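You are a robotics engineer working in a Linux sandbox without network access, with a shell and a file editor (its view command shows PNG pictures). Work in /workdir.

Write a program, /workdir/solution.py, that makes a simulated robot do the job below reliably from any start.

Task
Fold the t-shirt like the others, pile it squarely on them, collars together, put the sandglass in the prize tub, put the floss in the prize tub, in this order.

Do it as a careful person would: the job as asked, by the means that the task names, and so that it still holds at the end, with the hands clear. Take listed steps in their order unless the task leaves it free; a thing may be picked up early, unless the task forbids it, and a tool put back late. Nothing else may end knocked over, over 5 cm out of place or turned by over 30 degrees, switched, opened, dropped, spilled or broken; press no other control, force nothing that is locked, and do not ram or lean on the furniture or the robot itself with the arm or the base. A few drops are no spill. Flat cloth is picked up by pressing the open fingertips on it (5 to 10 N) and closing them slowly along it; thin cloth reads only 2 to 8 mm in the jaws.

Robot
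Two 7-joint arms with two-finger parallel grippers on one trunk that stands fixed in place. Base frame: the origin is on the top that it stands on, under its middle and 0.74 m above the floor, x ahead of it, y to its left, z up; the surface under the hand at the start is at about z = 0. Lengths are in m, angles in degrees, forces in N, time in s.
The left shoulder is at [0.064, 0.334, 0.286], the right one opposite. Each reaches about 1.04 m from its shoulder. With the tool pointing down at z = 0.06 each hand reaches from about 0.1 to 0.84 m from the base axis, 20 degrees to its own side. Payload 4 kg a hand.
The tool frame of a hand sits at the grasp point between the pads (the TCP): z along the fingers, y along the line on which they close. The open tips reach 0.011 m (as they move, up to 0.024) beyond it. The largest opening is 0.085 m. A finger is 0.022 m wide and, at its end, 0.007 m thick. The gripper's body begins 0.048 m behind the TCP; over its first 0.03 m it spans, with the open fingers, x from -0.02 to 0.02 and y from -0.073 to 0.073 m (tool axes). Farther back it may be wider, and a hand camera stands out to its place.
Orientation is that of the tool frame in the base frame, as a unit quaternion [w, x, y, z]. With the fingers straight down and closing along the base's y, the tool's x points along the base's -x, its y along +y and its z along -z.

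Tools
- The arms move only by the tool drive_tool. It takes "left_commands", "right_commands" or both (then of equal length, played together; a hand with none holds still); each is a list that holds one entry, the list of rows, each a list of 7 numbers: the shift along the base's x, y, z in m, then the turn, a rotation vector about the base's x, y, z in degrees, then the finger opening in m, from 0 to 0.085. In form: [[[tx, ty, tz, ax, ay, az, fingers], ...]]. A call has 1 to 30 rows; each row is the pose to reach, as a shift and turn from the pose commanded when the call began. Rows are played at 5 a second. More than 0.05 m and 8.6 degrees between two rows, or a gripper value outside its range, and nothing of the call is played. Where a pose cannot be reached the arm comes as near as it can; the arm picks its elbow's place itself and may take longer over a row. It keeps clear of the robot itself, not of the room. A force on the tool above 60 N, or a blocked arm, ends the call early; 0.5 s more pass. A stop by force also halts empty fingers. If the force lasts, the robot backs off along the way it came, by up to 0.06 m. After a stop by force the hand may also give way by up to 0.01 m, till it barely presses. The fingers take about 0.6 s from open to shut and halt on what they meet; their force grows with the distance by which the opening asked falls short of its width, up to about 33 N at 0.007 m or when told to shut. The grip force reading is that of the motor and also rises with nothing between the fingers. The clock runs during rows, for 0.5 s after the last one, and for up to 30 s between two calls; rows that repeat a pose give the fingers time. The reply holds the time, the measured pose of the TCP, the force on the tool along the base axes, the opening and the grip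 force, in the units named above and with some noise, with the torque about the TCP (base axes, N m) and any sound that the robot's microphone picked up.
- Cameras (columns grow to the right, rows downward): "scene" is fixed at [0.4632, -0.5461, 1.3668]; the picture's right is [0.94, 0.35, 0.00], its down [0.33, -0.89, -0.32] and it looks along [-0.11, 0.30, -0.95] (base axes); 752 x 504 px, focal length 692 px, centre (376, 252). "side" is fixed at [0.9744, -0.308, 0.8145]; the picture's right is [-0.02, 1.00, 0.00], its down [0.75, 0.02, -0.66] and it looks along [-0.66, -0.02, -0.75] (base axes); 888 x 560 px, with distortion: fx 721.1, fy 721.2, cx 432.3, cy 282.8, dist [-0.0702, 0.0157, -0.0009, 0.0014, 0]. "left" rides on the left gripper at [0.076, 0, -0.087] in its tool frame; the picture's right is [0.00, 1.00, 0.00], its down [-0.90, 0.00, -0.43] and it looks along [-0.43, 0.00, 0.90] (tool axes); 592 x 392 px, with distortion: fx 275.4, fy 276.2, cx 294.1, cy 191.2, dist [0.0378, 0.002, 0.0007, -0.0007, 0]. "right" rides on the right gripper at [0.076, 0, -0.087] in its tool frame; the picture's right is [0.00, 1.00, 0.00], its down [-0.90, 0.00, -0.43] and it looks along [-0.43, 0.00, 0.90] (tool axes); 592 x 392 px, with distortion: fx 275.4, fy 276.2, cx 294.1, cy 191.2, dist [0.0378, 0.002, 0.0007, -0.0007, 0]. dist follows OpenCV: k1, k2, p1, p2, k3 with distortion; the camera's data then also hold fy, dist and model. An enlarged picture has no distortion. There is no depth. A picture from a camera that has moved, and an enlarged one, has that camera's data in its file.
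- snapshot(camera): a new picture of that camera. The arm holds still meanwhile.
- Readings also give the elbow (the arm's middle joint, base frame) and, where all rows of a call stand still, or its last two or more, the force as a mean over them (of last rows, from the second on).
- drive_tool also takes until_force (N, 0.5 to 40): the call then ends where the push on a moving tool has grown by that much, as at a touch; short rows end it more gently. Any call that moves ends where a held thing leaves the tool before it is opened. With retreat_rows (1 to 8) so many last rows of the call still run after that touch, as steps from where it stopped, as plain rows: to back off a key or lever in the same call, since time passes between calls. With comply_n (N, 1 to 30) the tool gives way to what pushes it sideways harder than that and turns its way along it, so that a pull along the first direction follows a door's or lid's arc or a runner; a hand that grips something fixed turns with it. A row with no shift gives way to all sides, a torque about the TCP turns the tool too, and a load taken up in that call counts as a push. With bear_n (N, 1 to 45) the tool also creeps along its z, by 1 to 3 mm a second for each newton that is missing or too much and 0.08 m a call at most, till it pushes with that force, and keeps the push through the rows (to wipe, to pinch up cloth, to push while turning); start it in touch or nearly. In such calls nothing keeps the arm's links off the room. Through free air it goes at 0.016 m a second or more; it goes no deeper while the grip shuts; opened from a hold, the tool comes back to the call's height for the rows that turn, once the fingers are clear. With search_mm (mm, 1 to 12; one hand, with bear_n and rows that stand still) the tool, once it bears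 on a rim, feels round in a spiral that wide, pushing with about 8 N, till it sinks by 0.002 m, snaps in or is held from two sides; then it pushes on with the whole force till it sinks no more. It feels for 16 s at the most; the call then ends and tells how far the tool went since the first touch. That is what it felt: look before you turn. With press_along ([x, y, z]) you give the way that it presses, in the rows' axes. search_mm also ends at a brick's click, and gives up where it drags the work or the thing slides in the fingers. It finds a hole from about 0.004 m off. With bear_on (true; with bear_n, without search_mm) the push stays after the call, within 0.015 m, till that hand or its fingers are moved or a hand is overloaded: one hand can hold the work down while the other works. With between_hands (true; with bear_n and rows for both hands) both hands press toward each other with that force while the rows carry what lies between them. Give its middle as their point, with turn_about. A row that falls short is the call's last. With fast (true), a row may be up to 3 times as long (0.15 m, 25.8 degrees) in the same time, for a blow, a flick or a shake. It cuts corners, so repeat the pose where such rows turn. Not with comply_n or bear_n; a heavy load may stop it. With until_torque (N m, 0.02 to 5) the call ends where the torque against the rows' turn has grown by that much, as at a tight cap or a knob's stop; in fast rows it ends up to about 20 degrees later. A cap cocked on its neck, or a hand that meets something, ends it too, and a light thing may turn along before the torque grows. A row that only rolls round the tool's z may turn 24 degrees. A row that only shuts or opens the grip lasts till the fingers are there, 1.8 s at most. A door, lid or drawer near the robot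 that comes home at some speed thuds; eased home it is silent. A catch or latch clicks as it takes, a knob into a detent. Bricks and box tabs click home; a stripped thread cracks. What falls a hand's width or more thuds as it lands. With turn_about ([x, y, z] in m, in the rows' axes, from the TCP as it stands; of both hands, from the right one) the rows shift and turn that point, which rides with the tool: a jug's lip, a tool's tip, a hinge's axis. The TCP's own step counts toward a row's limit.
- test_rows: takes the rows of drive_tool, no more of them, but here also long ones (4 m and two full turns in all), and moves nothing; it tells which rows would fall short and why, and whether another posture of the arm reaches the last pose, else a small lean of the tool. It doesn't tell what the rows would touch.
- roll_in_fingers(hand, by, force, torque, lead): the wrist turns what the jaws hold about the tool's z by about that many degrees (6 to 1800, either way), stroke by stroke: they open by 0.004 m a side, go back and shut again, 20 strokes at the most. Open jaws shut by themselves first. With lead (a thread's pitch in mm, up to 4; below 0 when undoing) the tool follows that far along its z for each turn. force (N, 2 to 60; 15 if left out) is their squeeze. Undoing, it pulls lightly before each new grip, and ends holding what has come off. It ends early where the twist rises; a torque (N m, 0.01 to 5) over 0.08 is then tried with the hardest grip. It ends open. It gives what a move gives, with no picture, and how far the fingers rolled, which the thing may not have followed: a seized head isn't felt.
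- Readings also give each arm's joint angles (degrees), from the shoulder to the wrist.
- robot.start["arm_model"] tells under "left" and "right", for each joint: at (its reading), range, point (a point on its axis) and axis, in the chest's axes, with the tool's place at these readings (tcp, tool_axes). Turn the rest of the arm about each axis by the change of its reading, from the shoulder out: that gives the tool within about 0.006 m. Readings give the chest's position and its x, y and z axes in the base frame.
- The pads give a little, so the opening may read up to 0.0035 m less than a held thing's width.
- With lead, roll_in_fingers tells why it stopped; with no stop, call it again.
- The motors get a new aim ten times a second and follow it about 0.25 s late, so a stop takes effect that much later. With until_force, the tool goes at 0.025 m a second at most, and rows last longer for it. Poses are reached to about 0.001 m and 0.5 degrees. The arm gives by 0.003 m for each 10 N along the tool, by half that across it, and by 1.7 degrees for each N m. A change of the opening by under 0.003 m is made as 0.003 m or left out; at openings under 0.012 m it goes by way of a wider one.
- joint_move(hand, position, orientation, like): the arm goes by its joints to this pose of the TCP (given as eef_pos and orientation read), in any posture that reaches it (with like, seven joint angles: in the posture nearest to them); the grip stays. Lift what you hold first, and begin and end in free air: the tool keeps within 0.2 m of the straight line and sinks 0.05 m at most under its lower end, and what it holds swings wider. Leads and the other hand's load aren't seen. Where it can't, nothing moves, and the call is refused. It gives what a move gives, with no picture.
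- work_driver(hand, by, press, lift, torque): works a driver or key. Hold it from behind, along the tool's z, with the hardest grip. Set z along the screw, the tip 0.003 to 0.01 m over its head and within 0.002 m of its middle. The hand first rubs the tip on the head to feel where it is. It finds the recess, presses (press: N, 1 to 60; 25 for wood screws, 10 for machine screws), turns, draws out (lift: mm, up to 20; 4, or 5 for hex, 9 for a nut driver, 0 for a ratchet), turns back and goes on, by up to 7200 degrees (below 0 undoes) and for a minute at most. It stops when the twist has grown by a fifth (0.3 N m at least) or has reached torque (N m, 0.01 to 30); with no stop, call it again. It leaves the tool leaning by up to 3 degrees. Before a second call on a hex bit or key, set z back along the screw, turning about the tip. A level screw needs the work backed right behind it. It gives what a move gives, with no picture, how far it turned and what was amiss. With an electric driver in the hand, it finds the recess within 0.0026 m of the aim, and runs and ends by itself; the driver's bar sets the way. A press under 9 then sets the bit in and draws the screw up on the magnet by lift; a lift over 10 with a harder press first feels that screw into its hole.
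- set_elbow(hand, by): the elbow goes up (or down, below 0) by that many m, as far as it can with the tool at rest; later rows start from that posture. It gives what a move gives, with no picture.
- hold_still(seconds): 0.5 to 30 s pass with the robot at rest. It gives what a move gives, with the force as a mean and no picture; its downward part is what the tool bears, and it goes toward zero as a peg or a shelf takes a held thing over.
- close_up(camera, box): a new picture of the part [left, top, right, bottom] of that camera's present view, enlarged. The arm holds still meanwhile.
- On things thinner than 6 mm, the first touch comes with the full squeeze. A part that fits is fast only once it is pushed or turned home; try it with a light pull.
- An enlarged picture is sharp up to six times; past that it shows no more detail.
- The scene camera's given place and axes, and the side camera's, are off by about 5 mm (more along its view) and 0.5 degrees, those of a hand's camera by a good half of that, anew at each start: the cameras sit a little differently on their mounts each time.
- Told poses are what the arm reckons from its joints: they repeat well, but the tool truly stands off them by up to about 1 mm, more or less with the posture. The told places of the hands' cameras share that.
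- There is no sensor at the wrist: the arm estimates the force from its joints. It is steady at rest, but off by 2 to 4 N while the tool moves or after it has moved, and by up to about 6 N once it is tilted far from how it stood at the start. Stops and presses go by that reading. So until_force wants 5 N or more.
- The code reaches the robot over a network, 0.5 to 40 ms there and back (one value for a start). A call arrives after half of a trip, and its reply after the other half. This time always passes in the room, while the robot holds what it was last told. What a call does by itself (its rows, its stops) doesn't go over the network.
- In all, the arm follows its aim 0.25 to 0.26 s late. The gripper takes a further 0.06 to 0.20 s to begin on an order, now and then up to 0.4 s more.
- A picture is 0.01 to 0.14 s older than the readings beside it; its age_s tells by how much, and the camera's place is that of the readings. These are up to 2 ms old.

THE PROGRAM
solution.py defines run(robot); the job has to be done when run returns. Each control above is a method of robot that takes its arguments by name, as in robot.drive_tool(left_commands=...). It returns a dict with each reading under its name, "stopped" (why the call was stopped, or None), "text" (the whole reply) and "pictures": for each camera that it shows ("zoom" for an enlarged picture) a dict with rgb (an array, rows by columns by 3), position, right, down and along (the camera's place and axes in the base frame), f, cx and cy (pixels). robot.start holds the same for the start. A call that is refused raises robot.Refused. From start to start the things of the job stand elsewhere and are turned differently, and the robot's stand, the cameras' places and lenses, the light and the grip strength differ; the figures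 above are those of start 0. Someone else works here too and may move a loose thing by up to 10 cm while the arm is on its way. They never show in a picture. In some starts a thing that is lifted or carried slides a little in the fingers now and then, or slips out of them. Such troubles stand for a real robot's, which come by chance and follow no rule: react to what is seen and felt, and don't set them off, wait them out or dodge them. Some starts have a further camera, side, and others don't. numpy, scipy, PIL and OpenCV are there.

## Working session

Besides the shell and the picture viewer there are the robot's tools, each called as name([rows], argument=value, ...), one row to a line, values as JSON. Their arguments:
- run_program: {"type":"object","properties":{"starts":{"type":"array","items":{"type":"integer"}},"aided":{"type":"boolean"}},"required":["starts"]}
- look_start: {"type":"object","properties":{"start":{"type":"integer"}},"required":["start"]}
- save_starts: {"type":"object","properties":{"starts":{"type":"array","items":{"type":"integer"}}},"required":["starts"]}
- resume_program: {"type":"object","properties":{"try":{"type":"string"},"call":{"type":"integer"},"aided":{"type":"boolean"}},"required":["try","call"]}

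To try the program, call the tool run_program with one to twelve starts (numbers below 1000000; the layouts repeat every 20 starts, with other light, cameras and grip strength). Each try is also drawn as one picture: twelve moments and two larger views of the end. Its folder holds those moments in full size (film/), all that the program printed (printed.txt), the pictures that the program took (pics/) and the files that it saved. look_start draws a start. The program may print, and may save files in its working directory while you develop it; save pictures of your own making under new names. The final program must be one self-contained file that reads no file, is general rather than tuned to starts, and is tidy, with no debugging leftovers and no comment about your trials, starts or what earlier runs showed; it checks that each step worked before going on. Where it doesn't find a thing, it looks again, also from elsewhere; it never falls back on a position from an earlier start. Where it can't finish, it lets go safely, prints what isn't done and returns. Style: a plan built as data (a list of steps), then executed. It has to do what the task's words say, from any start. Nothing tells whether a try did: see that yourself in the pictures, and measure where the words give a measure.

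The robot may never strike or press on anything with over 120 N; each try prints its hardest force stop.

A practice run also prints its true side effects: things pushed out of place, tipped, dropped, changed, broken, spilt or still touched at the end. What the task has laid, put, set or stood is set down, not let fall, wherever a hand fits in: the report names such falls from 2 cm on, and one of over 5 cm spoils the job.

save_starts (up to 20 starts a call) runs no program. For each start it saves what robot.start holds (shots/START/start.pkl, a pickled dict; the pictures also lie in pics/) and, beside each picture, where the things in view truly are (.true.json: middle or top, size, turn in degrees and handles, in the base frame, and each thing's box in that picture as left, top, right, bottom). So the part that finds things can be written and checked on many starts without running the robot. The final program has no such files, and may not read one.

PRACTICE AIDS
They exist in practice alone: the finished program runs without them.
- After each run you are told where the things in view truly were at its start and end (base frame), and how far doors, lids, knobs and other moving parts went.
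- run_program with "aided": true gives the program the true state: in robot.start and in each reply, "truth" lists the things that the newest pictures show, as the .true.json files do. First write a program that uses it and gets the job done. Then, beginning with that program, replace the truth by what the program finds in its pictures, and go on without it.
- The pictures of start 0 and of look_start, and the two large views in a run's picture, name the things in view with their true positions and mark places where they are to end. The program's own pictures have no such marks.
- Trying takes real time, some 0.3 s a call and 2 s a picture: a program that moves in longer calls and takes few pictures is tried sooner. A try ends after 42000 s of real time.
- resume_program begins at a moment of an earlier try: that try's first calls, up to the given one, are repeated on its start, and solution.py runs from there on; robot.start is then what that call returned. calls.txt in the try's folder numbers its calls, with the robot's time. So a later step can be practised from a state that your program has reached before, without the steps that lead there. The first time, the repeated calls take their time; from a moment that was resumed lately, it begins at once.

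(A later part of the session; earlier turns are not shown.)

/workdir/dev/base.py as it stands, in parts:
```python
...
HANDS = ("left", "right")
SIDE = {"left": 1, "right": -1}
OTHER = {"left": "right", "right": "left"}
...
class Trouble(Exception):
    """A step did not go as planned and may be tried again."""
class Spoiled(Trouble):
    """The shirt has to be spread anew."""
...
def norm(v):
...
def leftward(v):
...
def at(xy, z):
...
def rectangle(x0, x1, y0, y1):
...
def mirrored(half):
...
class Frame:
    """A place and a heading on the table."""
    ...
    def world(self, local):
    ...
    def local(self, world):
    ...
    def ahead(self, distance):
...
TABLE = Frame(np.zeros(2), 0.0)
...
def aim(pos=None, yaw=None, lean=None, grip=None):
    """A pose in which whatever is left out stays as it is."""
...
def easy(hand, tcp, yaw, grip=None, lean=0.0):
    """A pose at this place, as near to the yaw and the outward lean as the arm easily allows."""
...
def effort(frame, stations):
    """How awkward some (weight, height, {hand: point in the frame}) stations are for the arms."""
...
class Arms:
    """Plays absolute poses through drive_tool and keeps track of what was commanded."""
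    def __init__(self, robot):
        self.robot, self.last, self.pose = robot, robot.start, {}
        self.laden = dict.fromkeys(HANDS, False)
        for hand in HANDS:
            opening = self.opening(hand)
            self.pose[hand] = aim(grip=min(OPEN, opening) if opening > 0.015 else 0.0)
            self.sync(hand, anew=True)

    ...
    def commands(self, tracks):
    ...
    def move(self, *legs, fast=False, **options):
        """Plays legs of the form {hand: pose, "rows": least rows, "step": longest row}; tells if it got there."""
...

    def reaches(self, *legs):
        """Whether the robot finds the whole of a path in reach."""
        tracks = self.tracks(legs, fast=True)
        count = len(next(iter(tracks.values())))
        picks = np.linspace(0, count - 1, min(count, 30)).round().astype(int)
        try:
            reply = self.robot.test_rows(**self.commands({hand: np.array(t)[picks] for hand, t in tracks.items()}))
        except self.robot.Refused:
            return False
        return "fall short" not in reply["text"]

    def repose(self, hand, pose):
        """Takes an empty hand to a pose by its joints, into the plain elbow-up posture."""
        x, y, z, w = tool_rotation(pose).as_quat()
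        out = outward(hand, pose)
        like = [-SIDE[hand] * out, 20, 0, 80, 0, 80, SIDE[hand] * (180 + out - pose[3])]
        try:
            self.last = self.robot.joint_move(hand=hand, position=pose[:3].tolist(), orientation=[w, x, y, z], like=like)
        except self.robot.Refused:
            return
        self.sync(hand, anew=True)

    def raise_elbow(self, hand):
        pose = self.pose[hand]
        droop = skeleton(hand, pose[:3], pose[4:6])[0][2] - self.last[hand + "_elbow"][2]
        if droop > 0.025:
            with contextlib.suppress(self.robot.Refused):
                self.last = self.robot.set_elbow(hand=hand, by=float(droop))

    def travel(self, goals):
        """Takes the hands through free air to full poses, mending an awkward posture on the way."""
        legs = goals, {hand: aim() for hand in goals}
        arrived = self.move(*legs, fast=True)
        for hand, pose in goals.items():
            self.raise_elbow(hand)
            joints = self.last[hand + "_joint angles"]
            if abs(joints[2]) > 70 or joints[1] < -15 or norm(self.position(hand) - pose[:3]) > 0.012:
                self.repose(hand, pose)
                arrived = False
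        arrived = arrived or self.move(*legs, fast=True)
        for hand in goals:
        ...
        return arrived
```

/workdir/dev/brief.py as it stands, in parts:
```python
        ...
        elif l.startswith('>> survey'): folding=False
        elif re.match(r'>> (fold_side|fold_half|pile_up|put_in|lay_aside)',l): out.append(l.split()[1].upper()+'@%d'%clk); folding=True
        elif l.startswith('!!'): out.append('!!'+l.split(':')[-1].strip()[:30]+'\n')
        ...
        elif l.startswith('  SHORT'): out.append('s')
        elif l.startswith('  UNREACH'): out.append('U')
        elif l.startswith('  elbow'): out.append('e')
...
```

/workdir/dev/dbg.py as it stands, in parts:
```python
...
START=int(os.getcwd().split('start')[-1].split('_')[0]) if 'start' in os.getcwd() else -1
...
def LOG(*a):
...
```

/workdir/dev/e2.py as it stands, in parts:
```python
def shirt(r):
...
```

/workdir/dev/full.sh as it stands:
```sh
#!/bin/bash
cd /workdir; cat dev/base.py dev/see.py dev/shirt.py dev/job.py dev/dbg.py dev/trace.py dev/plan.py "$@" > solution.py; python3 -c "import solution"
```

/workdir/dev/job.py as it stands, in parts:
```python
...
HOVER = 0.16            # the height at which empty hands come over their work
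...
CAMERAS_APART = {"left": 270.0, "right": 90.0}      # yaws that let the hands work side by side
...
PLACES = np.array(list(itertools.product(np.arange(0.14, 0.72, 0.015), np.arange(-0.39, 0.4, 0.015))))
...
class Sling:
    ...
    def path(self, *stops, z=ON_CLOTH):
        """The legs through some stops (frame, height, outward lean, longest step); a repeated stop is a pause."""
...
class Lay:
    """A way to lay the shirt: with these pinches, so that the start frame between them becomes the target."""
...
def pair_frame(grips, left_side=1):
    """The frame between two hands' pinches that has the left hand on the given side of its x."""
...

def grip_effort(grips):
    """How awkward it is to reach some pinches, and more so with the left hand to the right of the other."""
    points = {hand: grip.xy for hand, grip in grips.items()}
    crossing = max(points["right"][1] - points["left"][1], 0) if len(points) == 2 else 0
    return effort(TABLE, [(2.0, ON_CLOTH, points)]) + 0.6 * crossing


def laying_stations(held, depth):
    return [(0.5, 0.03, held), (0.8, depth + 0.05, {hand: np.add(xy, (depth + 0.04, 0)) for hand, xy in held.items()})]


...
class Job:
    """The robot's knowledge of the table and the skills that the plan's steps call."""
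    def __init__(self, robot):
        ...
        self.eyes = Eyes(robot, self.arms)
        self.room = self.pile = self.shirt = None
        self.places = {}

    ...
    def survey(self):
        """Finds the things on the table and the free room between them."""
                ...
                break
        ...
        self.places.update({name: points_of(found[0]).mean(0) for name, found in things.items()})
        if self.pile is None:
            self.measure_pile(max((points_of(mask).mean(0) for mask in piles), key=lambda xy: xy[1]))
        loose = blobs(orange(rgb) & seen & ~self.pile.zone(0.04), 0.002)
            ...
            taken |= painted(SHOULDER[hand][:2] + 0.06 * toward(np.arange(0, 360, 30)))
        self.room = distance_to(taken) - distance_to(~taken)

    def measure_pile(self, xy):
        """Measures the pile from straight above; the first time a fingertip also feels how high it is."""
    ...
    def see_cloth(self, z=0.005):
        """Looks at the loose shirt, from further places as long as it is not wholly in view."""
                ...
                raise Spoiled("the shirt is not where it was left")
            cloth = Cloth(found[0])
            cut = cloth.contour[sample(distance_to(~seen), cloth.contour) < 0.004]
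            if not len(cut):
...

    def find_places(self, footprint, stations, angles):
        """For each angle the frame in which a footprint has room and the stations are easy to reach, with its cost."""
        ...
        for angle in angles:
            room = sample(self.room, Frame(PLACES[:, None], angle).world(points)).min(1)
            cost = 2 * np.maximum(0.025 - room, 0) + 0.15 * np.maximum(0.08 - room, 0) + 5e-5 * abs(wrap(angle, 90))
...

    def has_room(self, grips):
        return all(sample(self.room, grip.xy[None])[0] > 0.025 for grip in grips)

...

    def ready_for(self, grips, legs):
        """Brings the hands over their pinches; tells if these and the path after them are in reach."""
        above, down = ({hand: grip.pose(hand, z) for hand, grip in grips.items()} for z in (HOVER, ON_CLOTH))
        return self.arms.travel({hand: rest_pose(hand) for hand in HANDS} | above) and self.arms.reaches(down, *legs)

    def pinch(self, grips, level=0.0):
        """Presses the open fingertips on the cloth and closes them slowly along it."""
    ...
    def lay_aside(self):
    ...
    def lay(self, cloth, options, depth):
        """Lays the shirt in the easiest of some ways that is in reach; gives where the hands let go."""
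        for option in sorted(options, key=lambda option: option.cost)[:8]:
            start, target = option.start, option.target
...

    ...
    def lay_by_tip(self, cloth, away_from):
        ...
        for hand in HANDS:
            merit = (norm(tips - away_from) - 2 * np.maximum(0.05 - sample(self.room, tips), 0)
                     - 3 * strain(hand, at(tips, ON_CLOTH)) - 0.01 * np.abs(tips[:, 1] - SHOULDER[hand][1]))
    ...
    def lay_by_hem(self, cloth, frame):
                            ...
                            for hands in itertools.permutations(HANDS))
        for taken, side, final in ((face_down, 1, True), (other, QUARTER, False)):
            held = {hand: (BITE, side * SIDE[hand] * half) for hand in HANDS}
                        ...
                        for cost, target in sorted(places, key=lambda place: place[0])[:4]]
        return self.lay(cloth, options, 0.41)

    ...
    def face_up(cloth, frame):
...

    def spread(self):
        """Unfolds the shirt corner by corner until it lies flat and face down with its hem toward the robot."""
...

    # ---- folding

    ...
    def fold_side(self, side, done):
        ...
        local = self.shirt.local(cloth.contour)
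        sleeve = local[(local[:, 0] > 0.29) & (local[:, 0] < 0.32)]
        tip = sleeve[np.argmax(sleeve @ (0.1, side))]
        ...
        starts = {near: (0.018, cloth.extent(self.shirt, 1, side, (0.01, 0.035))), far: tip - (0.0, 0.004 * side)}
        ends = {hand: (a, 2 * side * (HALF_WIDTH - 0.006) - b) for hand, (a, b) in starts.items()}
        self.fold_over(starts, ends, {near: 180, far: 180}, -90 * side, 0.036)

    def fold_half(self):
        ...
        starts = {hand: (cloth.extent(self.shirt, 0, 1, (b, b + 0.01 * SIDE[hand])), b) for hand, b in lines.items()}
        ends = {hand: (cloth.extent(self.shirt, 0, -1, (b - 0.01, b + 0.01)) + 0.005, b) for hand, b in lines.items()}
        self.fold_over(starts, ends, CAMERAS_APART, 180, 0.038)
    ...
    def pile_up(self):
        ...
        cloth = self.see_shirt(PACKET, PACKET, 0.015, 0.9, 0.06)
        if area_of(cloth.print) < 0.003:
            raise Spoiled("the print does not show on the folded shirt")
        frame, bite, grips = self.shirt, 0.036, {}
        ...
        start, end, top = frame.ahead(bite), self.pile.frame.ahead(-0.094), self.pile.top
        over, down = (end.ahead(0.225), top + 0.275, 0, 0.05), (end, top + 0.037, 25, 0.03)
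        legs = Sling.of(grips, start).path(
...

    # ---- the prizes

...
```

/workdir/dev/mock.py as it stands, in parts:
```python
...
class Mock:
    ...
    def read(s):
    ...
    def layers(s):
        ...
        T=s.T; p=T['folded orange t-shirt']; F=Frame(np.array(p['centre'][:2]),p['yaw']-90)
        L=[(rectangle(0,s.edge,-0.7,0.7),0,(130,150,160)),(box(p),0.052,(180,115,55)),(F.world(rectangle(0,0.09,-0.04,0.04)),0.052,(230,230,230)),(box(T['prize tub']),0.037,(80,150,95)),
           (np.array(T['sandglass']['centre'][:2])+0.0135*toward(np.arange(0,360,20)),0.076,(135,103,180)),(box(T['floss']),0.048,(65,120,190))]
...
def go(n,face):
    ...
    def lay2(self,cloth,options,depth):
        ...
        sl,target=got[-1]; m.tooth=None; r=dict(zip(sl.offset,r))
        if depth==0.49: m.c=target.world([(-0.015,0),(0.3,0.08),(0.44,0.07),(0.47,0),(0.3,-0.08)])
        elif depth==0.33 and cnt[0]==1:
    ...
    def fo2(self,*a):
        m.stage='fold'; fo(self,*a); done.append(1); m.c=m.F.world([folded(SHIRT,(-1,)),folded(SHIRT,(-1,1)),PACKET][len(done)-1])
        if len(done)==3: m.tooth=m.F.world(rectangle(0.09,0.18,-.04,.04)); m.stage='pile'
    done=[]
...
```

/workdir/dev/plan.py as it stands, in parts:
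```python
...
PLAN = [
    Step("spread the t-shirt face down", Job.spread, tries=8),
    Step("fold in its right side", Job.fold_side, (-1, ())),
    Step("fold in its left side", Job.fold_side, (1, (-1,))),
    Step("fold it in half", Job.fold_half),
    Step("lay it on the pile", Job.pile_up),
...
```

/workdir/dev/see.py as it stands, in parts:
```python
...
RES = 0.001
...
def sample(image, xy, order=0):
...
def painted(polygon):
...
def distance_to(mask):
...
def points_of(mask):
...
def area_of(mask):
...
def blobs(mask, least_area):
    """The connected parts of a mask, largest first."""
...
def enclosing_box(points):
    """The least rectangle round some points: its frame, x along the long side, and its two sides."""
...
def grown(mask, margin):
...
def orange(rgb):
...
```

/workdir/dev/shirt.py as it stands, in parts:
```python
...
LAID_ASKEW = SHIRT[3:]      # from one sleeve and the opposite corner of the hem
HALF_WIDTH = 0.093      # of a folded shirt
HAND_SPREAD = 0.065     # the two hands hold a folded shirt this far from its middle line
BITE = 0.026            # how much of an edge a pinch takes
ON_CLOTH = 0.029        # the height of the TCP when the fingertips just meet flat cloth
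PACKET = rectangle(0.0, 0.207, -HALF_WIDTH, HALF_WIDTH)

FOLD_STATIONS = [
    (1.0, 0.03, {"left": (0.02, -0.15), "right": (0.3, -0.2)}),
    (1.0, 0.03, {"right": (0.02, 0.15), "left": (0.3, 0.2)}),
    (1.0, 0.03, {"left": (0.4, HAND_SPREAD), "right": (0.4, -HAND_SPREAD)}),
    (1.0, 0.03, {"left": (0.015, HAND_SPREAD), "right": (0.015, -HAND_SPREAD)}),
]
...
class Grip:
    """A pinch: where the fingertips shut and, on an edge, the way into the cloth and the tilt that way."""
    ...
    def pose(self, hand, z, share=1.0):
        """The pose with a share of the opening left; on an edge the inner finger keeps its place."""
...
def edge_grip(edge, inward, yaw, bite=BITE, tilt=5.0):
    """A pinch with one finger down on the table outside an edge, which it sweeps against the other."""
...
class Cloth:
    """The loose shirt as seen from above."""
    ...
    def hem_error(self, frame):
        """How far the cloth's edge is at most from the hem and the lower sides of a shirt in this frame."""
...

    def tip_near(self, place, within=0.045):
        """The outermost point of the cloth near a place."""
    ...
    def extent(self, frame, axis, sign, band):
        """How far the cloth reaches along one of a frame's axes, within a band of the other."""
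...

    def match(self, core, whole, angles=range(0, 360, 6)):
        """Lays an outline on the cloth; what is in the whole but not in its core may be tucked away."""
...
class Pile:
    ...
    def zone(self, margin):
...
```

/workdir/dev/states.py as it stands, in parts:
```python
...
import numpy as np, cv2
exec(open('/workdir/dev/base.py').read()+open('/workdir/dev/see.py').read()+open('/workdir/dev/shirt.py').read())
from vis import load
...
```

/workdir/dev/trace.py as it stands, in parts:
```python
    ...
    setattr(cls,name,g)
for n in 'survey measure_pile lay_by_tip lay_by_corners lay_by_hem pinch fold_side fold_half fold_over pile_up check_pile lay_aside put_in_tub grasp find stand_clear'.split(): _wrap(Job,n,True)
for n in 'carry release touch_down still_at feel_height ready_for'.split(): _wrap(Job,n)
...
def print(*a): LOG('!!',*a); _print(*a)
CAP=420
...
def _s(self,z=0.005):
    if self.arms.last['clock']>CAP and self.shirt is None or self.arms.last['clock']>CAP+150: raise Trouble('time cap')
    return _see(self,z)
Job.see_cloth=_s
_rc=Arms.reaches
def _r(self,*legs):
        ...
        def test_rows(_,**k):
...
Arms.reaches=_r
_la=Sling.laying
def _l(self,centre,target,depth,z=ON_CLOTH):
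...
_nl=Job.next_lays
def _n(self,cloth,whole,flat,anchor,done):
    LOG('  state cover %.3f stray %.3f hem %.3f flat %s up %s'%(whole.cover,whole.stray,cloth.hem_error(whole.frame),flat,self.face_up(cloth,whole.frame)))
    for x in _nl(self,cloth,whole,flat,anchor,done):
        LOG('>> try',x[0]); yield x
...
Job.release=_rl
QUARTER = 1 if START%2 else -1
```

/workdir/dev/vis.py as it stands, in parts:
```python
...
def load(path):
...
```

View /workdir/v/m.png

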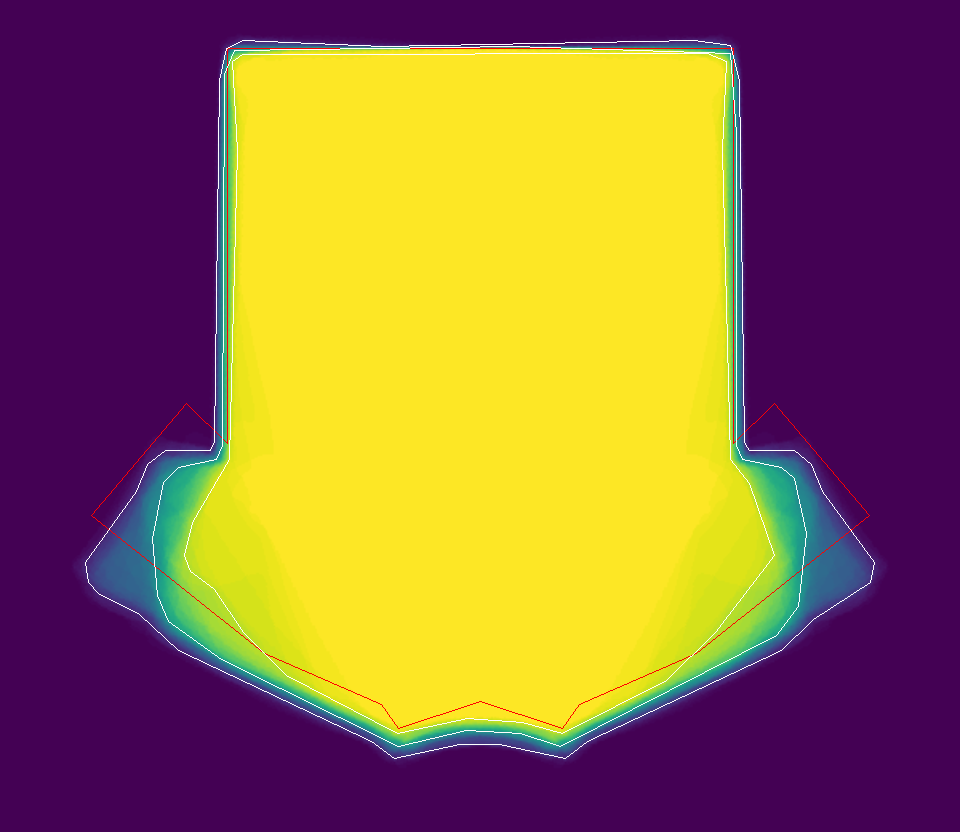

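```bash
cd /workdir && rm -rf old/dev_017 && cp -r dev old/dev_017 && rm states/015*; python3 dev/states.py runs/015_start6[12468] 2>&1 | tail -3; python3 - <<'E'
import re
def sub(f,a,b):
    s=open(f).read(); assert s.count(a)==1,(f,a,s.count(a)); open(f,'w').write(s.replace(a,b))
f='dev/shirt.py'
s=open(f).read(); a=s[s.index('NECK = '):s.index('HALF_WIDTH = ')]
sub(f,a,'''UNDERARM, SLEEVE_TIP = (0.255, 0.158), (0.328, 0.248)
BODY = mirrored([(0.0, 0.158), UNDERARM, (0.365, 0.135), (0.43, 0.052), (0.42, 0.0)])
SHIRT = mirrored([(0.0, 0.158), UNDERARM, (0.25, 0.197), SLEEVE_TIP, (0.37, 0.185), (0.437, 0.052), (0.426, 0.0)])
HEM_CORNERS, SLEEVE_TIPS = mirrored([(0.0, 0.158)]), mirrored([(0.3, 0.245)])
LAID_BY_SLEEVES = mirrored([(0.0, 0.158), (0.24, 0.158), (0.28, 0.235), (0.3, 0.22), (0.285, 0.0)])
LAID_ASKEW = np.vstack([mirrored([(0.292, 0.243), (0.378, 0.135), (0.425, 0.051), (0.408, 0.0)]),
                        [(0.222, -0.184), (0.247, -0.158), (0.0, -0.158)]])     # from a sleeve and the opposite corner
''')
sub(f,'HALF_WIDTH = 0.093 ','HALF_WIDTH = 0.09  ')
sub(f,'PACKET = rectangle(0.0, 0.207,','PACKET = rectangle(0.0, 0.212,')
E
cat > /tmp/q.py <<'E'
import sys,glob,os; sys.path.insert(0,'/workdir/dev')
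exec(open('/workdir/dev/base.py').read()+open('/workdir/dev/see.py').read()+open('/workdir/dev/shirt.py').read())
for f in sorted(glob.glob('/workdir/states/017*hem.npz')):
    c=Cloth(np.load(f)['blob']); m=c.match(BODY,SHIRT); L=m.frame.local(c.points)
    print(os.path.basename(f)[4:10],'%.3f %.3f h%.3f'%(m.cover,m.stray,c.hem_error(m.frame)),[int(((L[:,0]>0.22)&(s*L[:,1]>0.165)).sum()/100) for s in (1,-1)],end=' | ')
print()
for f in sorted(glob.glob('/workdir/states/*packet.npz')+glob.glob('/workdir/states/*piled.npz')):
    d=np.load(f); c=Cloth(d['blob']); p=d['pile']; P=Frame(p[:2],p[2])
    if 'packet' in f:
        F,l,w=enclosing_box(c.contour); F=c.match(PACKET,PACKET,range(-24,25,6)).frame.ahead(0.106)
    else: F=P
    L=F.local(c.contour); T=F.local(points_of(c.print)) if c.print.any() else np.zeros((1,2))
    prof=[]
    for s in (1,-1):
        e=np.array([ (s*L[np.abs(L[:,0]-a)<0.003,1]).max(initial=0) for a in np.arange(-0.08,0.085,0.005)]); prof.append((round(float(np.median(e)),3),round(float((s*L[:,1]).max()),3)))
    print(os.path.basename(f)[:-4],'a %.3f %.3f'%(L[:,0].min(),L[:,0].max()),prof,'tooth %.4f'%area_of(c.print),np.round(T.mean(0),3),np.round(np.ptp(T,axis=0),3),'pile %.3f %.3f'%(p[3],p[4]))
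E
python3 /tmp/q.py
```

```text
69_009 0.999 0.000 h0.013 [64, 65] | 69_014 1.000 0.000 h0.009 [45, 56] | 69_017 1.000 0.000 h0.006 [59, 27] | 69_020 1.000 0.000 h0.005 [64, 46] | 70_008 1.000 0.000 h0.006 [28, 14] | 70_009 0.990 0.000 h0.011 [36, 0] | 72_009 1.000 0.000 h0.006 [34, 66] | 72_011 1.000 0.000 h0.006 [28, 66] | 72_012 1.000 0.000 h0.009 [59, 50] | 72_014 1.000 0.000 h0.005 [31, 66] | 72_015 0.998 0.000 h0.009 [4, 22] | 74_008 1.000 0.000 h0.006 [68, 20] | 74_010 0.990 0.000 h0.006 [21, 0] | 74_012 1.000 0.000 h0.006 [32, 30] | 74_014 0.993 0.000 h0.005 [24, 0] | 74_016 1.000 0.000 h0.010 [18, 35] | 74_018 0.998 0.000 h0.007 [23, 25] | 74_023 1.000 0.000 h0.010 [66, 19] | 75_011 1.000 0.000 h0.005 [13, 6] | 75_012 1.000 0.000 h0.004 [66, 54] | 75_014 1.000 0.000 h0.006 [21, 53] | 75_015 1.000 0.000 h0.004 [63, 29] | 75_017 1.000 0.000 h0.008 [12, 29] | 75_018 1.000 0.000 h0.004 [65, 33] | 75_024 1.000 0.000 h0.006 [31, 38] | 76_008 1.000 0.000 h0.004 [34, 21] | 76_010 1.000 0.000 h0.005 [44, 23] | 76_011 1.000 0.000 h0.006 [48, 22] | 76_013 1.000 0.000 h0.007 [38, 21] | 76_015 1.000 0.000 h0.005 [33, 26] | 76_017 1.000 0.000 h0.007 [47, 25] | 76_019 1.000 0.000 h0.007 [50, 25] | 76_023 1.000 0.000 h0.007 [52, 25] | 77_010 1.000 0.000 h0.008 [70, 67] | 77_013 1.000 0.000 h0.007 [74, 39] | 77_015 1.000 0.000 h0.005 [40, 69] | 77_021 1.000 0.000 h0.007 [68, 31] | 77_028 1.000 0.000 h0.006 [64, 66] | 78_010 1.000 0.000 h0.004 [41, 43] | 79_009 0.998 0.000 h0.010 [65, 60] | 79_012 1.000 0.000 h0.006 [37, 62] | 79_014 1.000 0.000 h0.006 [29, 26] | 
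015_61_026_packet a -0.105 0.107 [(0.113, 0.123), (0.091, 0.094)] tooth 0.0048 [ 0.045 -0.004] [0.084 0.079] pile 0.218 0.179
015_61_027_piled a -0.122 0.097 [(0.115, 0.126), (0.088, 0.095)] tooth 0.0051 [ 0.025 -0.005] [0.088 0.079] pile 0.218 0.179
015_62_066_packet a -0.100 0.106 [(0.099, 0.103), (0.092, 0.094)] tooth 0.0051 [ 0.047 -0.013] [0.091 0.078] pile 0.219 0.181
015_62_067_piled a -0.124 0.101 [(0.097, 0.102), (0.097, 0.101)] tooth 0.0054 [ 0.026 -0.016] [0.095 0.08 ] pile 0.219 0.181
015_64_038_packet a -0.106 0.105 [(0.106, 0.114), (0.092, 0.096)] tooth 0.0000 [0. 0.] [0. 0.] pile 0.221 0.183
015_64_083_packet a -0.106 0.105 [(0.099, 0.132), (0.092, 0.094)] tooth 0.0037 [ 0.05  -0.003] [0.079 0.067] pile 0.221 0.183
015_64_084_piled a -0.119 0.135 [(0.102, 0.107), (0.107, 0.115)] tooth 0.0036 [ 0.028 -0.003] [0.076 0.075] pile 0.221 0.183
015_66_068_packet a -0.104 0.107 [(0.092, 0.099), (0.095, 0.102)] tooth 0.0046 [ 0.04 -0.01] [0.087 0.074] pile 0.218 0.180
015_66_069_piled a -0.135 0.101 [(0.109, 0.113), (0.093, 0.096)] tooth 0.0052 [0.017 0.002] [0.092 0.078] pile 0.218 0.180
015_68_015_packet a -0.111 0.106 [(0.103, 0.111), (0.093, 0.095)] tooth 0.0046 [ 0.037 -0.009] [0.091 0.077] pile 0.219 0.180
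015_68_016_piled a -0.126 0.100 [(0.101, 0.103), (0.093, 0.099)] tooth 0.0050 [ 0.025 -0.01 ] [0.09 0.08] pile 0.219 0.180
017_72_020_packet a -0.112 0.112 [(0.093, 0.095), (0.119, 0.128)] tooth 0.0041 [ 0.059 -0.012] [0.086 0.067] pile 0.217 0.179
017_72_021_piled a -0.118 0.182 [(0.088, 0.094), (0.096, 0.181)] tooth 0.0000 [0. 0.] [0. 0.] pile 0.217 0.179
017_78_015_packet a -0.104 0.106 [(0.093, 0.094), (0.099, 0.102)] tooth 0.0054 [ 0.046 -0.01 ] [0.091 0.079] pile 0.216 0.179
017_78_016_piled a -0.115 0.106 [(0.102, 0.104), (0.101, 0.107)] tooth 0.0053 [ 0.038 -0.009] [0.092 0.081] pile 0.216 0.179
017_79_019_packet a -0.110 0.109 [(0.106, 0.115), (0.091, 0.092)] tooth 0.0052 [0.052 0.002] [0.091 0.079] pile 0.218 0.179
017_79_020_piled a -0.122 0.107 [(0.114, 0.117), (0.09, 0.095)] tooth 0.0038 [0.05  0.011] [0.088 0.061] pile 0.218 0.179
```

```bash
cd /workdir && python3 - <<'E'
def sub(f,a,b):
    s=open(f).read(); assert s.count(a)==1,(f,a,s.count(a)); open(f,'w').write(s.replace(a,b))
def between(f,a,b):
    s=open(f).read(); i=s.index(a); return s[i:s.index(b,i)]
f='dev/base.py'
sub(f,between(f,'    def reaches(','    def repose('),'''    def verdict(self, *legs):
        """What the robot says of a path, without moving."""
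        tracks = self.tracks(legs, fast=True)
        count = len(next(iter(tracks.values())))
        picks = np.linspace(0, count - 1, min(count, 30)).round().astype(int)
        try:
            return self.robot.test_rows(**self.commands({hand: np.array(t)[picks] for hand, t in tracks.items()}))["text"]
        except self.robot.Refused:
            return "it would fall short"

    def reaches(self, *legs):
        return "fall short" not in self.verdict(*legs)

    def go_straight(self, goals):
        """Takes the hands straight to their poses unless the robot would meet itself on the way."""
        return "would meet" not in self.verdict(goals) and self.move(goals, {hand: aim() for hand in goals}, fast=True)

''')
sub(f,"droop > 0.025","droop > 0.015")
sub(f,'''        legs = goals, {hand: aim() for hand in goals}
        arrived = self.move(*legs, fast=True)
''','''        arrived = self.go_straight(goals)
''')
sub(f,"arrived = arrived or self.move(*legs, fast=True)","arrived = arrived or self.go_straight(goals)")

f='dev/shirt.py'
sub(f,"HALF_WIDTH = 0.09       # of a folded shirt\n","HALF_WIDTH = 0.09       # of a folded shirt\nFLAP = 0.069            # how much of each side is folded in\nPRINT_TO_SHOULDER = 0.132\n")
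sub(f,'''    def tip_near(''','''    def sleeves_show(self, frame):
        """Whether both sleeves lie beside the body rather than under it."""
        a, b = frame.local(self.points).T
        return min(np.count_nonzero((a > 0.22) & (side * b > 0.165)) for side in (1, -1)) * RES ** 2 > 0.0016

    def tip_near(''')
sub(f,'''    def match(self''','''    def edge(self, frame, side, start, end):
        """Where a side's edge runs for the most part between two places along a frame."""
        return np.median([self.extent(frame, 1, side, (a, a + 0.01)) for a in np.arange(start, end, 0.01)])

    def match(self''')

f='dev/job.py'
sub(f,"QUARTER = 1\n","")
sub(f,'''        self.room = self.pile = self.shirt = None
''','''        self.room = self.edge = self.pile = self.shirt = None
''')
sub(f,between(f,'        if self.pile is None:\n            self.measure','        for hand in HANDS:\n            taken'),'''        if piles:
            leftmost = max((points_of(mask).mean(0) for mask in piles), key=lambda xy: xy[1])
            if self.pile is None or 0.04 < norm(leftmost - self.pile.frame.origin) < 0.15:
                self.measure_pile(leftmost)
        loose = blobs(orange(rgb) & seen & ~self.pile.zone(0.05), 0.004)
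        self.places["shirt"] = points_of(loose[0]).mean(0) if loose else None
        taken = (self.pile.zone(0.015) | things["tub"][0] | grown(things["sandglass"][0] | things["floss"][0], 0.03)
                 | painted(rectangle(0.0, 0.07, -0.75, 0.75)))
''')
sub(f,'''        self.room = distance_to(taken) - distance_to(~taken)
''','''        self.room, self.edge = distance_to(taken) - distance_to(~taken), edge

    def clearance(self, points, overhang=0.0):
        """How far points are from the things on the table and from its far edge."""
        return np.minimum(sample(self.room, points), self.edge + 0.015 + overhang - points[..., 0])
''')
sub(f,"def find_places(self, footprint, stations, angles):","def find_places(self, footprint, stations, angles, overhang=0.0):")
sub(f,"room = sample(self.room, Frame(PLACES[:, None], angle).world(points)).min(1)","room = self.clearance(Frame(PLACES[:, None], angle).world(points), overhang).min(1)")
sub(f,"return all(sample(self.room, grip.xy[None])[0] > 0.025 for grip in grips)","return self.clearance(np.array([grip.xy for grip in grips])).min() > 0.025")
sub(f,"0.05 - sample(self.room, tips)","0.05 - self.clearance(tips)")
sub(f,between(f,'def grip_effort','def laying_stations'),'''def grip_effort(grips):
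    """How awkward it is to reach two pinches; with the arms well crossed it cannot be done."""
    points = {hand: grip.xy for hand, grip in grips.items()}
    crossing = max(points["right"][1] - points["left"][1], 0)
    return effort(TABLE, [(2.0, ON_CLOTH, points)]) + 0.6 * crossing if crossing < 0.11 else np.inf


''')
sub(f,"(0.8, depth + 0.05, {hand","(1.3, depth + 0.05, {hand")
sub(f,"for option in sorted(options, key=lambda option: option.cost)[:8]:","for option in sorted((option for option in options if option.cost < np.inf), key=lambda option: option.cost)[:10]:")
sub(f,between(f,'        for taken, side, final in','        return self.lay(cloth, options, 0.41)'),'''        for taken, side, final in ((face_down, 1, True), (other, 1, False), (other, -1, False)):
            held = {hand: (BITE, side * SIDE[hand] * half) for hand in HANDS}
            stations = laying_stations(held, 0.42)
            if final:
                places = self.find_places(SHIRT, stations + FOLD_STATIONS, range(-40, 41, 5))
            else:
                stations.append((1.0, 0.03, {hand: held[OTHER[hand]] for hand in HANDS}))
                places = self.find_places(SHIRT, stations, np.array([0, 10, 170, 180]) - 90 * side, 0.06)
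            options += [Lay(cost + grip_effort(taken) + 0.15 * (not final), taken, pair_frame(taken, side), target.ahead(BITE))
                        for cost, target in sorted(places, key=lambda place: place[0])[:4]]
''')
sub(f,"return self.lay(cloth, options, 0.41)","return self.lay(cloth, options, 0.42)")
sub(f,between(f,'    def spread(self)','    # ---- folding'),'''    def take_off_pile(self):
        """Takes a badly piled shirt back onto the table."""
        grips = {"left": Grip(self.pile.frame.origin, 180.0)}
        if not self.ready_for(grips, [], self.pile.top):
            raise Trouble("the shirt on the pile is out of reach")
        self.pinch(grips, self.pile.top + 0.006)
        self.arms.move({"left": easy("left", at(self.pile.frame.origin, 0.4), 180.0), "step": 0.04}, fast=True)
        self.lay_aside()
        raise Trouble("the shirt had to be taken off the pile")

    def spread(self):
        """Unfolds the shirt corner by corner until it lies flat and face down with its hem toward the robot."""
        self.survey()
        if self.places["shirt"] is None:
            self.take_off_pile()
        done, ends, patience = [None], [], 2
        for _ in range(24):
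            cloth = self.see_cloth()
            whole = cloth.match(BODY, SHIRT)
            flat = whole.cover > 0.985 and whole.stray < 0.012 and cloth.hem_error(whole.frame) < 0.016
            if (flat and not self.face_up(cloth, whole.frame) and abs(whole.frame.angle) < 50
                    and effort(whole.frame, FOLD_STATIONS) < 0.12):
                if cloth.sleeves_show(whole.frame) or not patience:
                    self.shirt = whole.frame
                    return
                patience, flat = patience - 1, False
            for how, lay, handle in self.next_lays(cloth, whole, flat, [cloth.tip_near(end) for end in ends], done):
                ends = lay(cloth, handle)
                if ends:
                    done.append(how)
                    break
            else:
                raise Trouble("no way to lay the shirt is in reach")
        raise Trouble("the shirt does not come to lie flat")

    def next_lays(self, cloth, whole, flat, ends, done):
        """The lays that suit the cloth's shape, the most advanced first: (name, skill, what it takes hold of)."""
        shapes = [whole] + [cloth.match(outline, outline)
                            for outline in (LAID_BY_SLEEVES, LAID_ASKEW, LAID_ASKEW * (1, -1)) if 0.45 < whole.cover < 0.9]
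        hem = min((shape.frame for shape in shapes[:2]), key=cloth.hem_error)
        if (cloth.hem_error(hem) < 0.03 and whole.cover > 0.62 and done[-4:] != ["hem"] * 4
                and (flat or done[-1] != "hem" or abs(hem.angle) > 50 and done[-2] != "hem")):
            yield "hem", self.lay_by_hem, hem
        best = max(shapes, key=lambda shape: shape.fit)
        if best.fit > 0.68 and done[-1] != "tip" and done[-2:] != ["sleeves"] * 2:
            yield "sleeves", self.lay_by_corners, [cloth.tip_near(tip) for tip in best.frame.world(SLEEVE_TIPS)]
        if done[-1] == "ends":
            trailing = cloth.contour[np.argmax(np.abs((cloth.contour - ends[0]) @ leftward(ends[1] - ends[0])))]
            partner = ends[int(norm(trailing - ends[1]) > norm(trailing - ends[0]) + 0.08)]
            yield "trailing", self.lay_by_corners, [partner, cloth.tip_near(trailing, 0.03)]
        anchor = ends[0] if done[-1] == "tip" else cloth.centre
        farthest = cloth.contour[np.argmax(norm(cloth.contour - anchor))]
        if done[-1] == "tip" and norm(farthest - anchor) > 0.43:
            yield "ends", self.lay_by_corners, [anchor, farthest]
        yield "tip", self.lay_by_tip, anchor

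''')
sub(f,'''    def ready_for(self, grips, legs):''','''    def ready_for(self, grips, legs, level=0.0):''')
sub(f,"grip.pose(hand, z) for hand, grip in grips.items()} for z in (HOVER","grip.pose(hand, level + z) for hand, grip in grips.items()} for z in (HOVER")
sub(f,"(local[:, 0] > 0.29) & (local[:, 0] < 0.32)","(local[:, 0] > 0.3) & (local[:, 0] < 0.33)")
sub(f,'''        ends = {hand: (a, 2 * side * (HALF_WIDTH - 0.006) - b) for hand, (a, b) in starts.items()}
''','''        crease = cloth.edge(self.shirt, side, 0.02, 0.16) - side * FLAP
        ends = {hand: (a, 2 * crease - b) for hand, (a, b) in starts.items()}
''')
sub(f,"(b - 0.01, b + 0.01)) + 0.005, b) for hand, b in lines.items()}","(b - 0.01, b + 0.01)) - 0.01, b) for hand, b in lines.items()}")
sub(f,between(f,'        if area_of(cloth.print) < 0.003:\n            raise Spoiled("the print does not show on the folded','        over, down = '),'''        frame, grips = self.shirt, {}
        self.check_neat(cloth, frame.ahead(0.106))
        near = {hand: cloth.extent(frame, 0, -1, SIDE[hand] * HAND_SPREAD + np.array([-0.01, 0.01])) for hand in HANDS}
        shoulders = frame.local(points_of(cloth.print)).mean(0)[0] - PRINT_TO_SHOULDER
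        depth = max(shoulders, *near.values()) + 0.036
        if depth > min(near.values()) + 0.06:
            raise Spoiled("the collar does not lie on the hem")
        for hand, a in near.items():
            grips[hand] = edge_grip(frame.world((a, SIDE[hand] * HAND_SPREAD)), frame.angle,
                                    frame.angle + CAMERAS_APART[hand], depth - a)
        start, end, top = frame.ahead(depth), self.pile.frame.ahead(depth - 0.128), self.pile.top
''')
sub(f,between(f,'        cloth = Cloth(found[0])\n        if area_of(cloth.mask & ~self.pile','    # ---- the prizes'),'''        self.check_neat(Cloth(found[0]), self.pile.frame)

    def check_neat(self, cloth, frame):
        """Makes sure that cloth is a smooth folded shirt of the pile's size, square about a frame's origin."""
        if area_of(cloth.print) < 0.0043:
            raise Spoiled("the front of the folded shirt is not smooth")
        outline, mark = frame.local(cloth.contour), frame.local(points_of(cloth.print)).mean(0)
        size = np.array([self.pile.length, self.pile.width]) + 0.01
        if (np.abs(outline) > size / 2 + 0.021).any() or (np.abs(mark - (0.038, 0.0)) > (0.024, 0.02)).any():
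            raise Spoiled("the folded shirt does not lie square")
        edges = {side: cloth.edge(frame, side, -0.08, 0.08) for side in (1, -1)}
        if edges[1] - edges[-1] > size[1] + 0.02 or any((side * (outline[:, 1] - b)).max() > 0.014 for side, b in edges.items()):
            raise Spoiled("something sticks out of the folded shirt")

''')
f='dev/trace.py'
sub(f,between(f,'_rc=Arms.reaches','_la=Sling'),'''_vd=Arms.verdict
def _v(self,*legs):
    t=_vd(self,*legs)
    if 'fall short' in t: LOG('  UNREACH' if len(legs)>1 else '  travel',t[:330].replace('\\n',' '))
    return t
Arms.verdict=_v
_cn=Job.check_neat
def _c(self,cloth,frame):
    o=frame.local(cloth.contour); T=frame.local(points_of(cloth.print)).mean(0) if cloth.print.any() else np.zeros(2)
    LOG('  neat a %.3f %.3f b %.3f %.3f edges %.3f %.3f tooth %.4f %.3f %.3f'%(o[:,0].min(),o[:,0].max(),o[:,1].min(),o[:,1].max(),cloth.edge(frame,-1,-0.08,0.08),cloth.edge(frame,1,-0.08,0.08),area_of(cloth.print),*T))
    return _cn(self,cloth,frame)
Job.check_neat=_c
''')
sub(f,"QUARTER = 1 if START%2 else -1\n","")
sub(f,"def _n(self,cloth,whole,flat,anchor,done):","def _n(self,cloth,whole,flat,ends,done):")
sub(f,"_nl(self,cloth,whole,flat,anchor,done)","_nl(self,cloth,whole,flat,ends,done)")
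sub(f,"lay_aside put_in_tub","lay_aside take_off_pile put_in_tub")
sub(f,"""    if self.arms.last['clock']>CAP and self.shirt is None or self.arms.last['clock']>CAP+150: raise Trouble('time cap')
""","""    if self.arms.last['clock']>CAP+80*(z>0.005):
        for step in PLAN: step.tries=0
        raise Trouble('time cap')
""")
sub(f,"CAP=420","CAP=450")
E
sed -i 's/depth==0.49/depth>0.48/' dev/mock.py; sed -i "s/rectangle(0.09,0.18,-.04,.04)); m.stage/rectangle(0.105,0.185,-.034,.034)); m.stage/; s/F.world(rectangle(0,0.09,-0.04,0.04))/F.world(rectangle(0,0.08,-0.034,0.034))/" dev/mock.py
sed -i "s/elif l.startswith('  UNREACH'): out.append('U')/elif l.startswith('  UNREACH'): out.append('U')\n        elif l.startswith('  travel'): out.append('t')\n        elif l.startswith('  neat'): out.append('{'+l[7:-1]+'}')/; s/|lay_aside)/|lay_aside|take_off)/" dev/brief.py
dev/full.sh && time python3 dev/mock.py 20 25 32 2>&1 | tail -30 | cut -c1-250; grep -E "try|neat|!!|laying" /tmp/900_start0/log.txt | cut -c1-120 | tail -32
```

```text
20 clock 175 cpu 9 lays 5 {'pile': (0.05, 'left', [0.34, 0.17, 0.48], 9), 'lay4': (0.022, 'left', [0.27, 0.08, 0.31], 5), 'lay1': (0.036, 'right', [0.33, -0.21, 0.28], 4), 'lay2': (0.036, 'right', [0.34, -0.19, 0.31], 5), 'lay3': (0.057, 'right', [0.
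25 clock 179 cpu 8 lays 5 {'pile': (0.076, 'left', [0.28, 0.23, 0.27], 5), 'lay4': (0.039, 'right', [0.56, 0.21, 0.16], 16), 'lay3': (0.051, 'right', [0.32, -0.16, 0.42], 7), 'lay1': (0.029, 'left', [0.32, 0.17, 0.28], 4), 'lay2': (0.028, 'left', [0.
32 clock 179 cpu 9 lays 5 {'lay4': (0.035, 'right', [0.22, -0.1, 0.28], 4), 'pile': (0.062, 'left', [0.28, 0.2, 0.27], 5), 'lay3': (0.063, 'right', [0.31, -0.21, 0.32], 4), '': (0.034, 'right', [0.35, -0.15, 0.46], 9)} lean 31 effort 0.0
  laying [ 0.571 -0.06 ] 180 -> [ 0.42  -0.244] 100 {'right': ([0.0, 0.14], 90), 'left': ([-0.0, -0.14], 90)}
>> try hem
  laying [ 0.42  -0.244] 100 -> [0.241 0.   ] 0 {'left': ([-0.0, 0.14], 90), 'right': ([0.0, -0.14], 90)}
  neat a -0.104 0.105 b -0.089 0.089 edges -0.089 0.089 tooth 0.0056 0.039 0.000
  neat a -0.112 0.112 b -0.093 0.093 edges -0.092 0.092 tooth 0.0054 0.039 0.000
!! 20 clock 175 cpu 9 lays 5 {'pile': (0.05, 'left', [0.34, 0.17, 0.48], 9), 'lay4': (0.022, 'left', [0.27, 0.08, 0.31],
>> try tip
  laying [ 0.482 -0.034] 179 -> [ 0.545 -0.18 ] 130 {'right': ([0.0, 0.0], 0)}
>> try ends
  laying [ 0.395 -0.007] 41 -> [0.29  0.015] 0 {'right': ([0.0, -0.225], 269), 'left': ([-0.0, 0.225], 69)}
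>> try sleeves
  laying [ 0.433 -0.036] -36 -> [0.29  0.015] 0 {'left': ([0.0, 0.224], 90), 'right': ([0.0, -0.224], 277)}
>> try hem
  laying [0.556 0.015] 180 -> [0.42  0.214] 260 {'right': ([-0.0, 0.14], -90), 'left': ([0.0, -0.14], -90)}
>> try hem
  laying [0.42  0.214] 80 -> [0.211 0.   ] 0 {'left': ([0.0, 0.14], 90), 'right': ([-0.0, -0.14], 270)}
  neat a -0.104 0.105 b -0.089 0.089 edges -0.089 0.089 tooth 0.0056 0.039 0.000
  neat a -0.112 0.112 b -0.092 0.093 edges -0.092 0.092 tooth 0.0054 0.039 0.000
!! 25 clock 179 cpu 8 lays 5 {'pile': (0.076, 'left', [0.28, 0.23, 0.27], 5), 'lay4': (0.039, 'right', [0.56, 0.21, 0.16
>> try tip
  laying [ 0.479 -0.079] 180 -> [ 0.47 -0.33] 100 {'right': ([0.0, 0.0], 0)}
>> try ends
  laying [ 0.426 -0.106] 11 -> [ 0.29  -0.135] 40 {'right': ([-0.0, -0.225], 89), 'left': ([-0.0, 0.225], 70)}
>> try sleeves
  laying [ 0.433 -0.083] 4 -> [ 0.29 -0.15] 40 {'left': ([-0.0, 0.225], 89), 'right': ([0.0, -0.225], 96)}
>> try hem
  laying [0.494 0.021] 220 -> [ 0.42  -0.259] 100 {'right': ([-0.0, 0.139], 90), 'left': ([0.0, -0.139], -90)}
>> try hem
  laying [ 0.42  -0.259] 100 -> [ 0.211 -0.005] -10 {'left': ([-0.0, 0.14], 90), 'right': ([0.0, -0.14], 90)}
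  neat a -0.104 0.106 b -0.089 0.089 edges -0.089 0.089 tooth 0.0056 0.039 -0.000
  neat a -0.112 0.112 b -0.092 0.093 edges -0.092 0.092 tooth 0.0054 0.039 0.000
!! 32 clock 179 cpu 9 lays 5 {'lay4': (0.035, 'right', [0.22, -0.1, 0.28], 4), 'pile': (0.062, 'left', [0.28, 0.2, 0.27]
real	0m26.488s
user	0m27.173s
sys	0m0.845s
```

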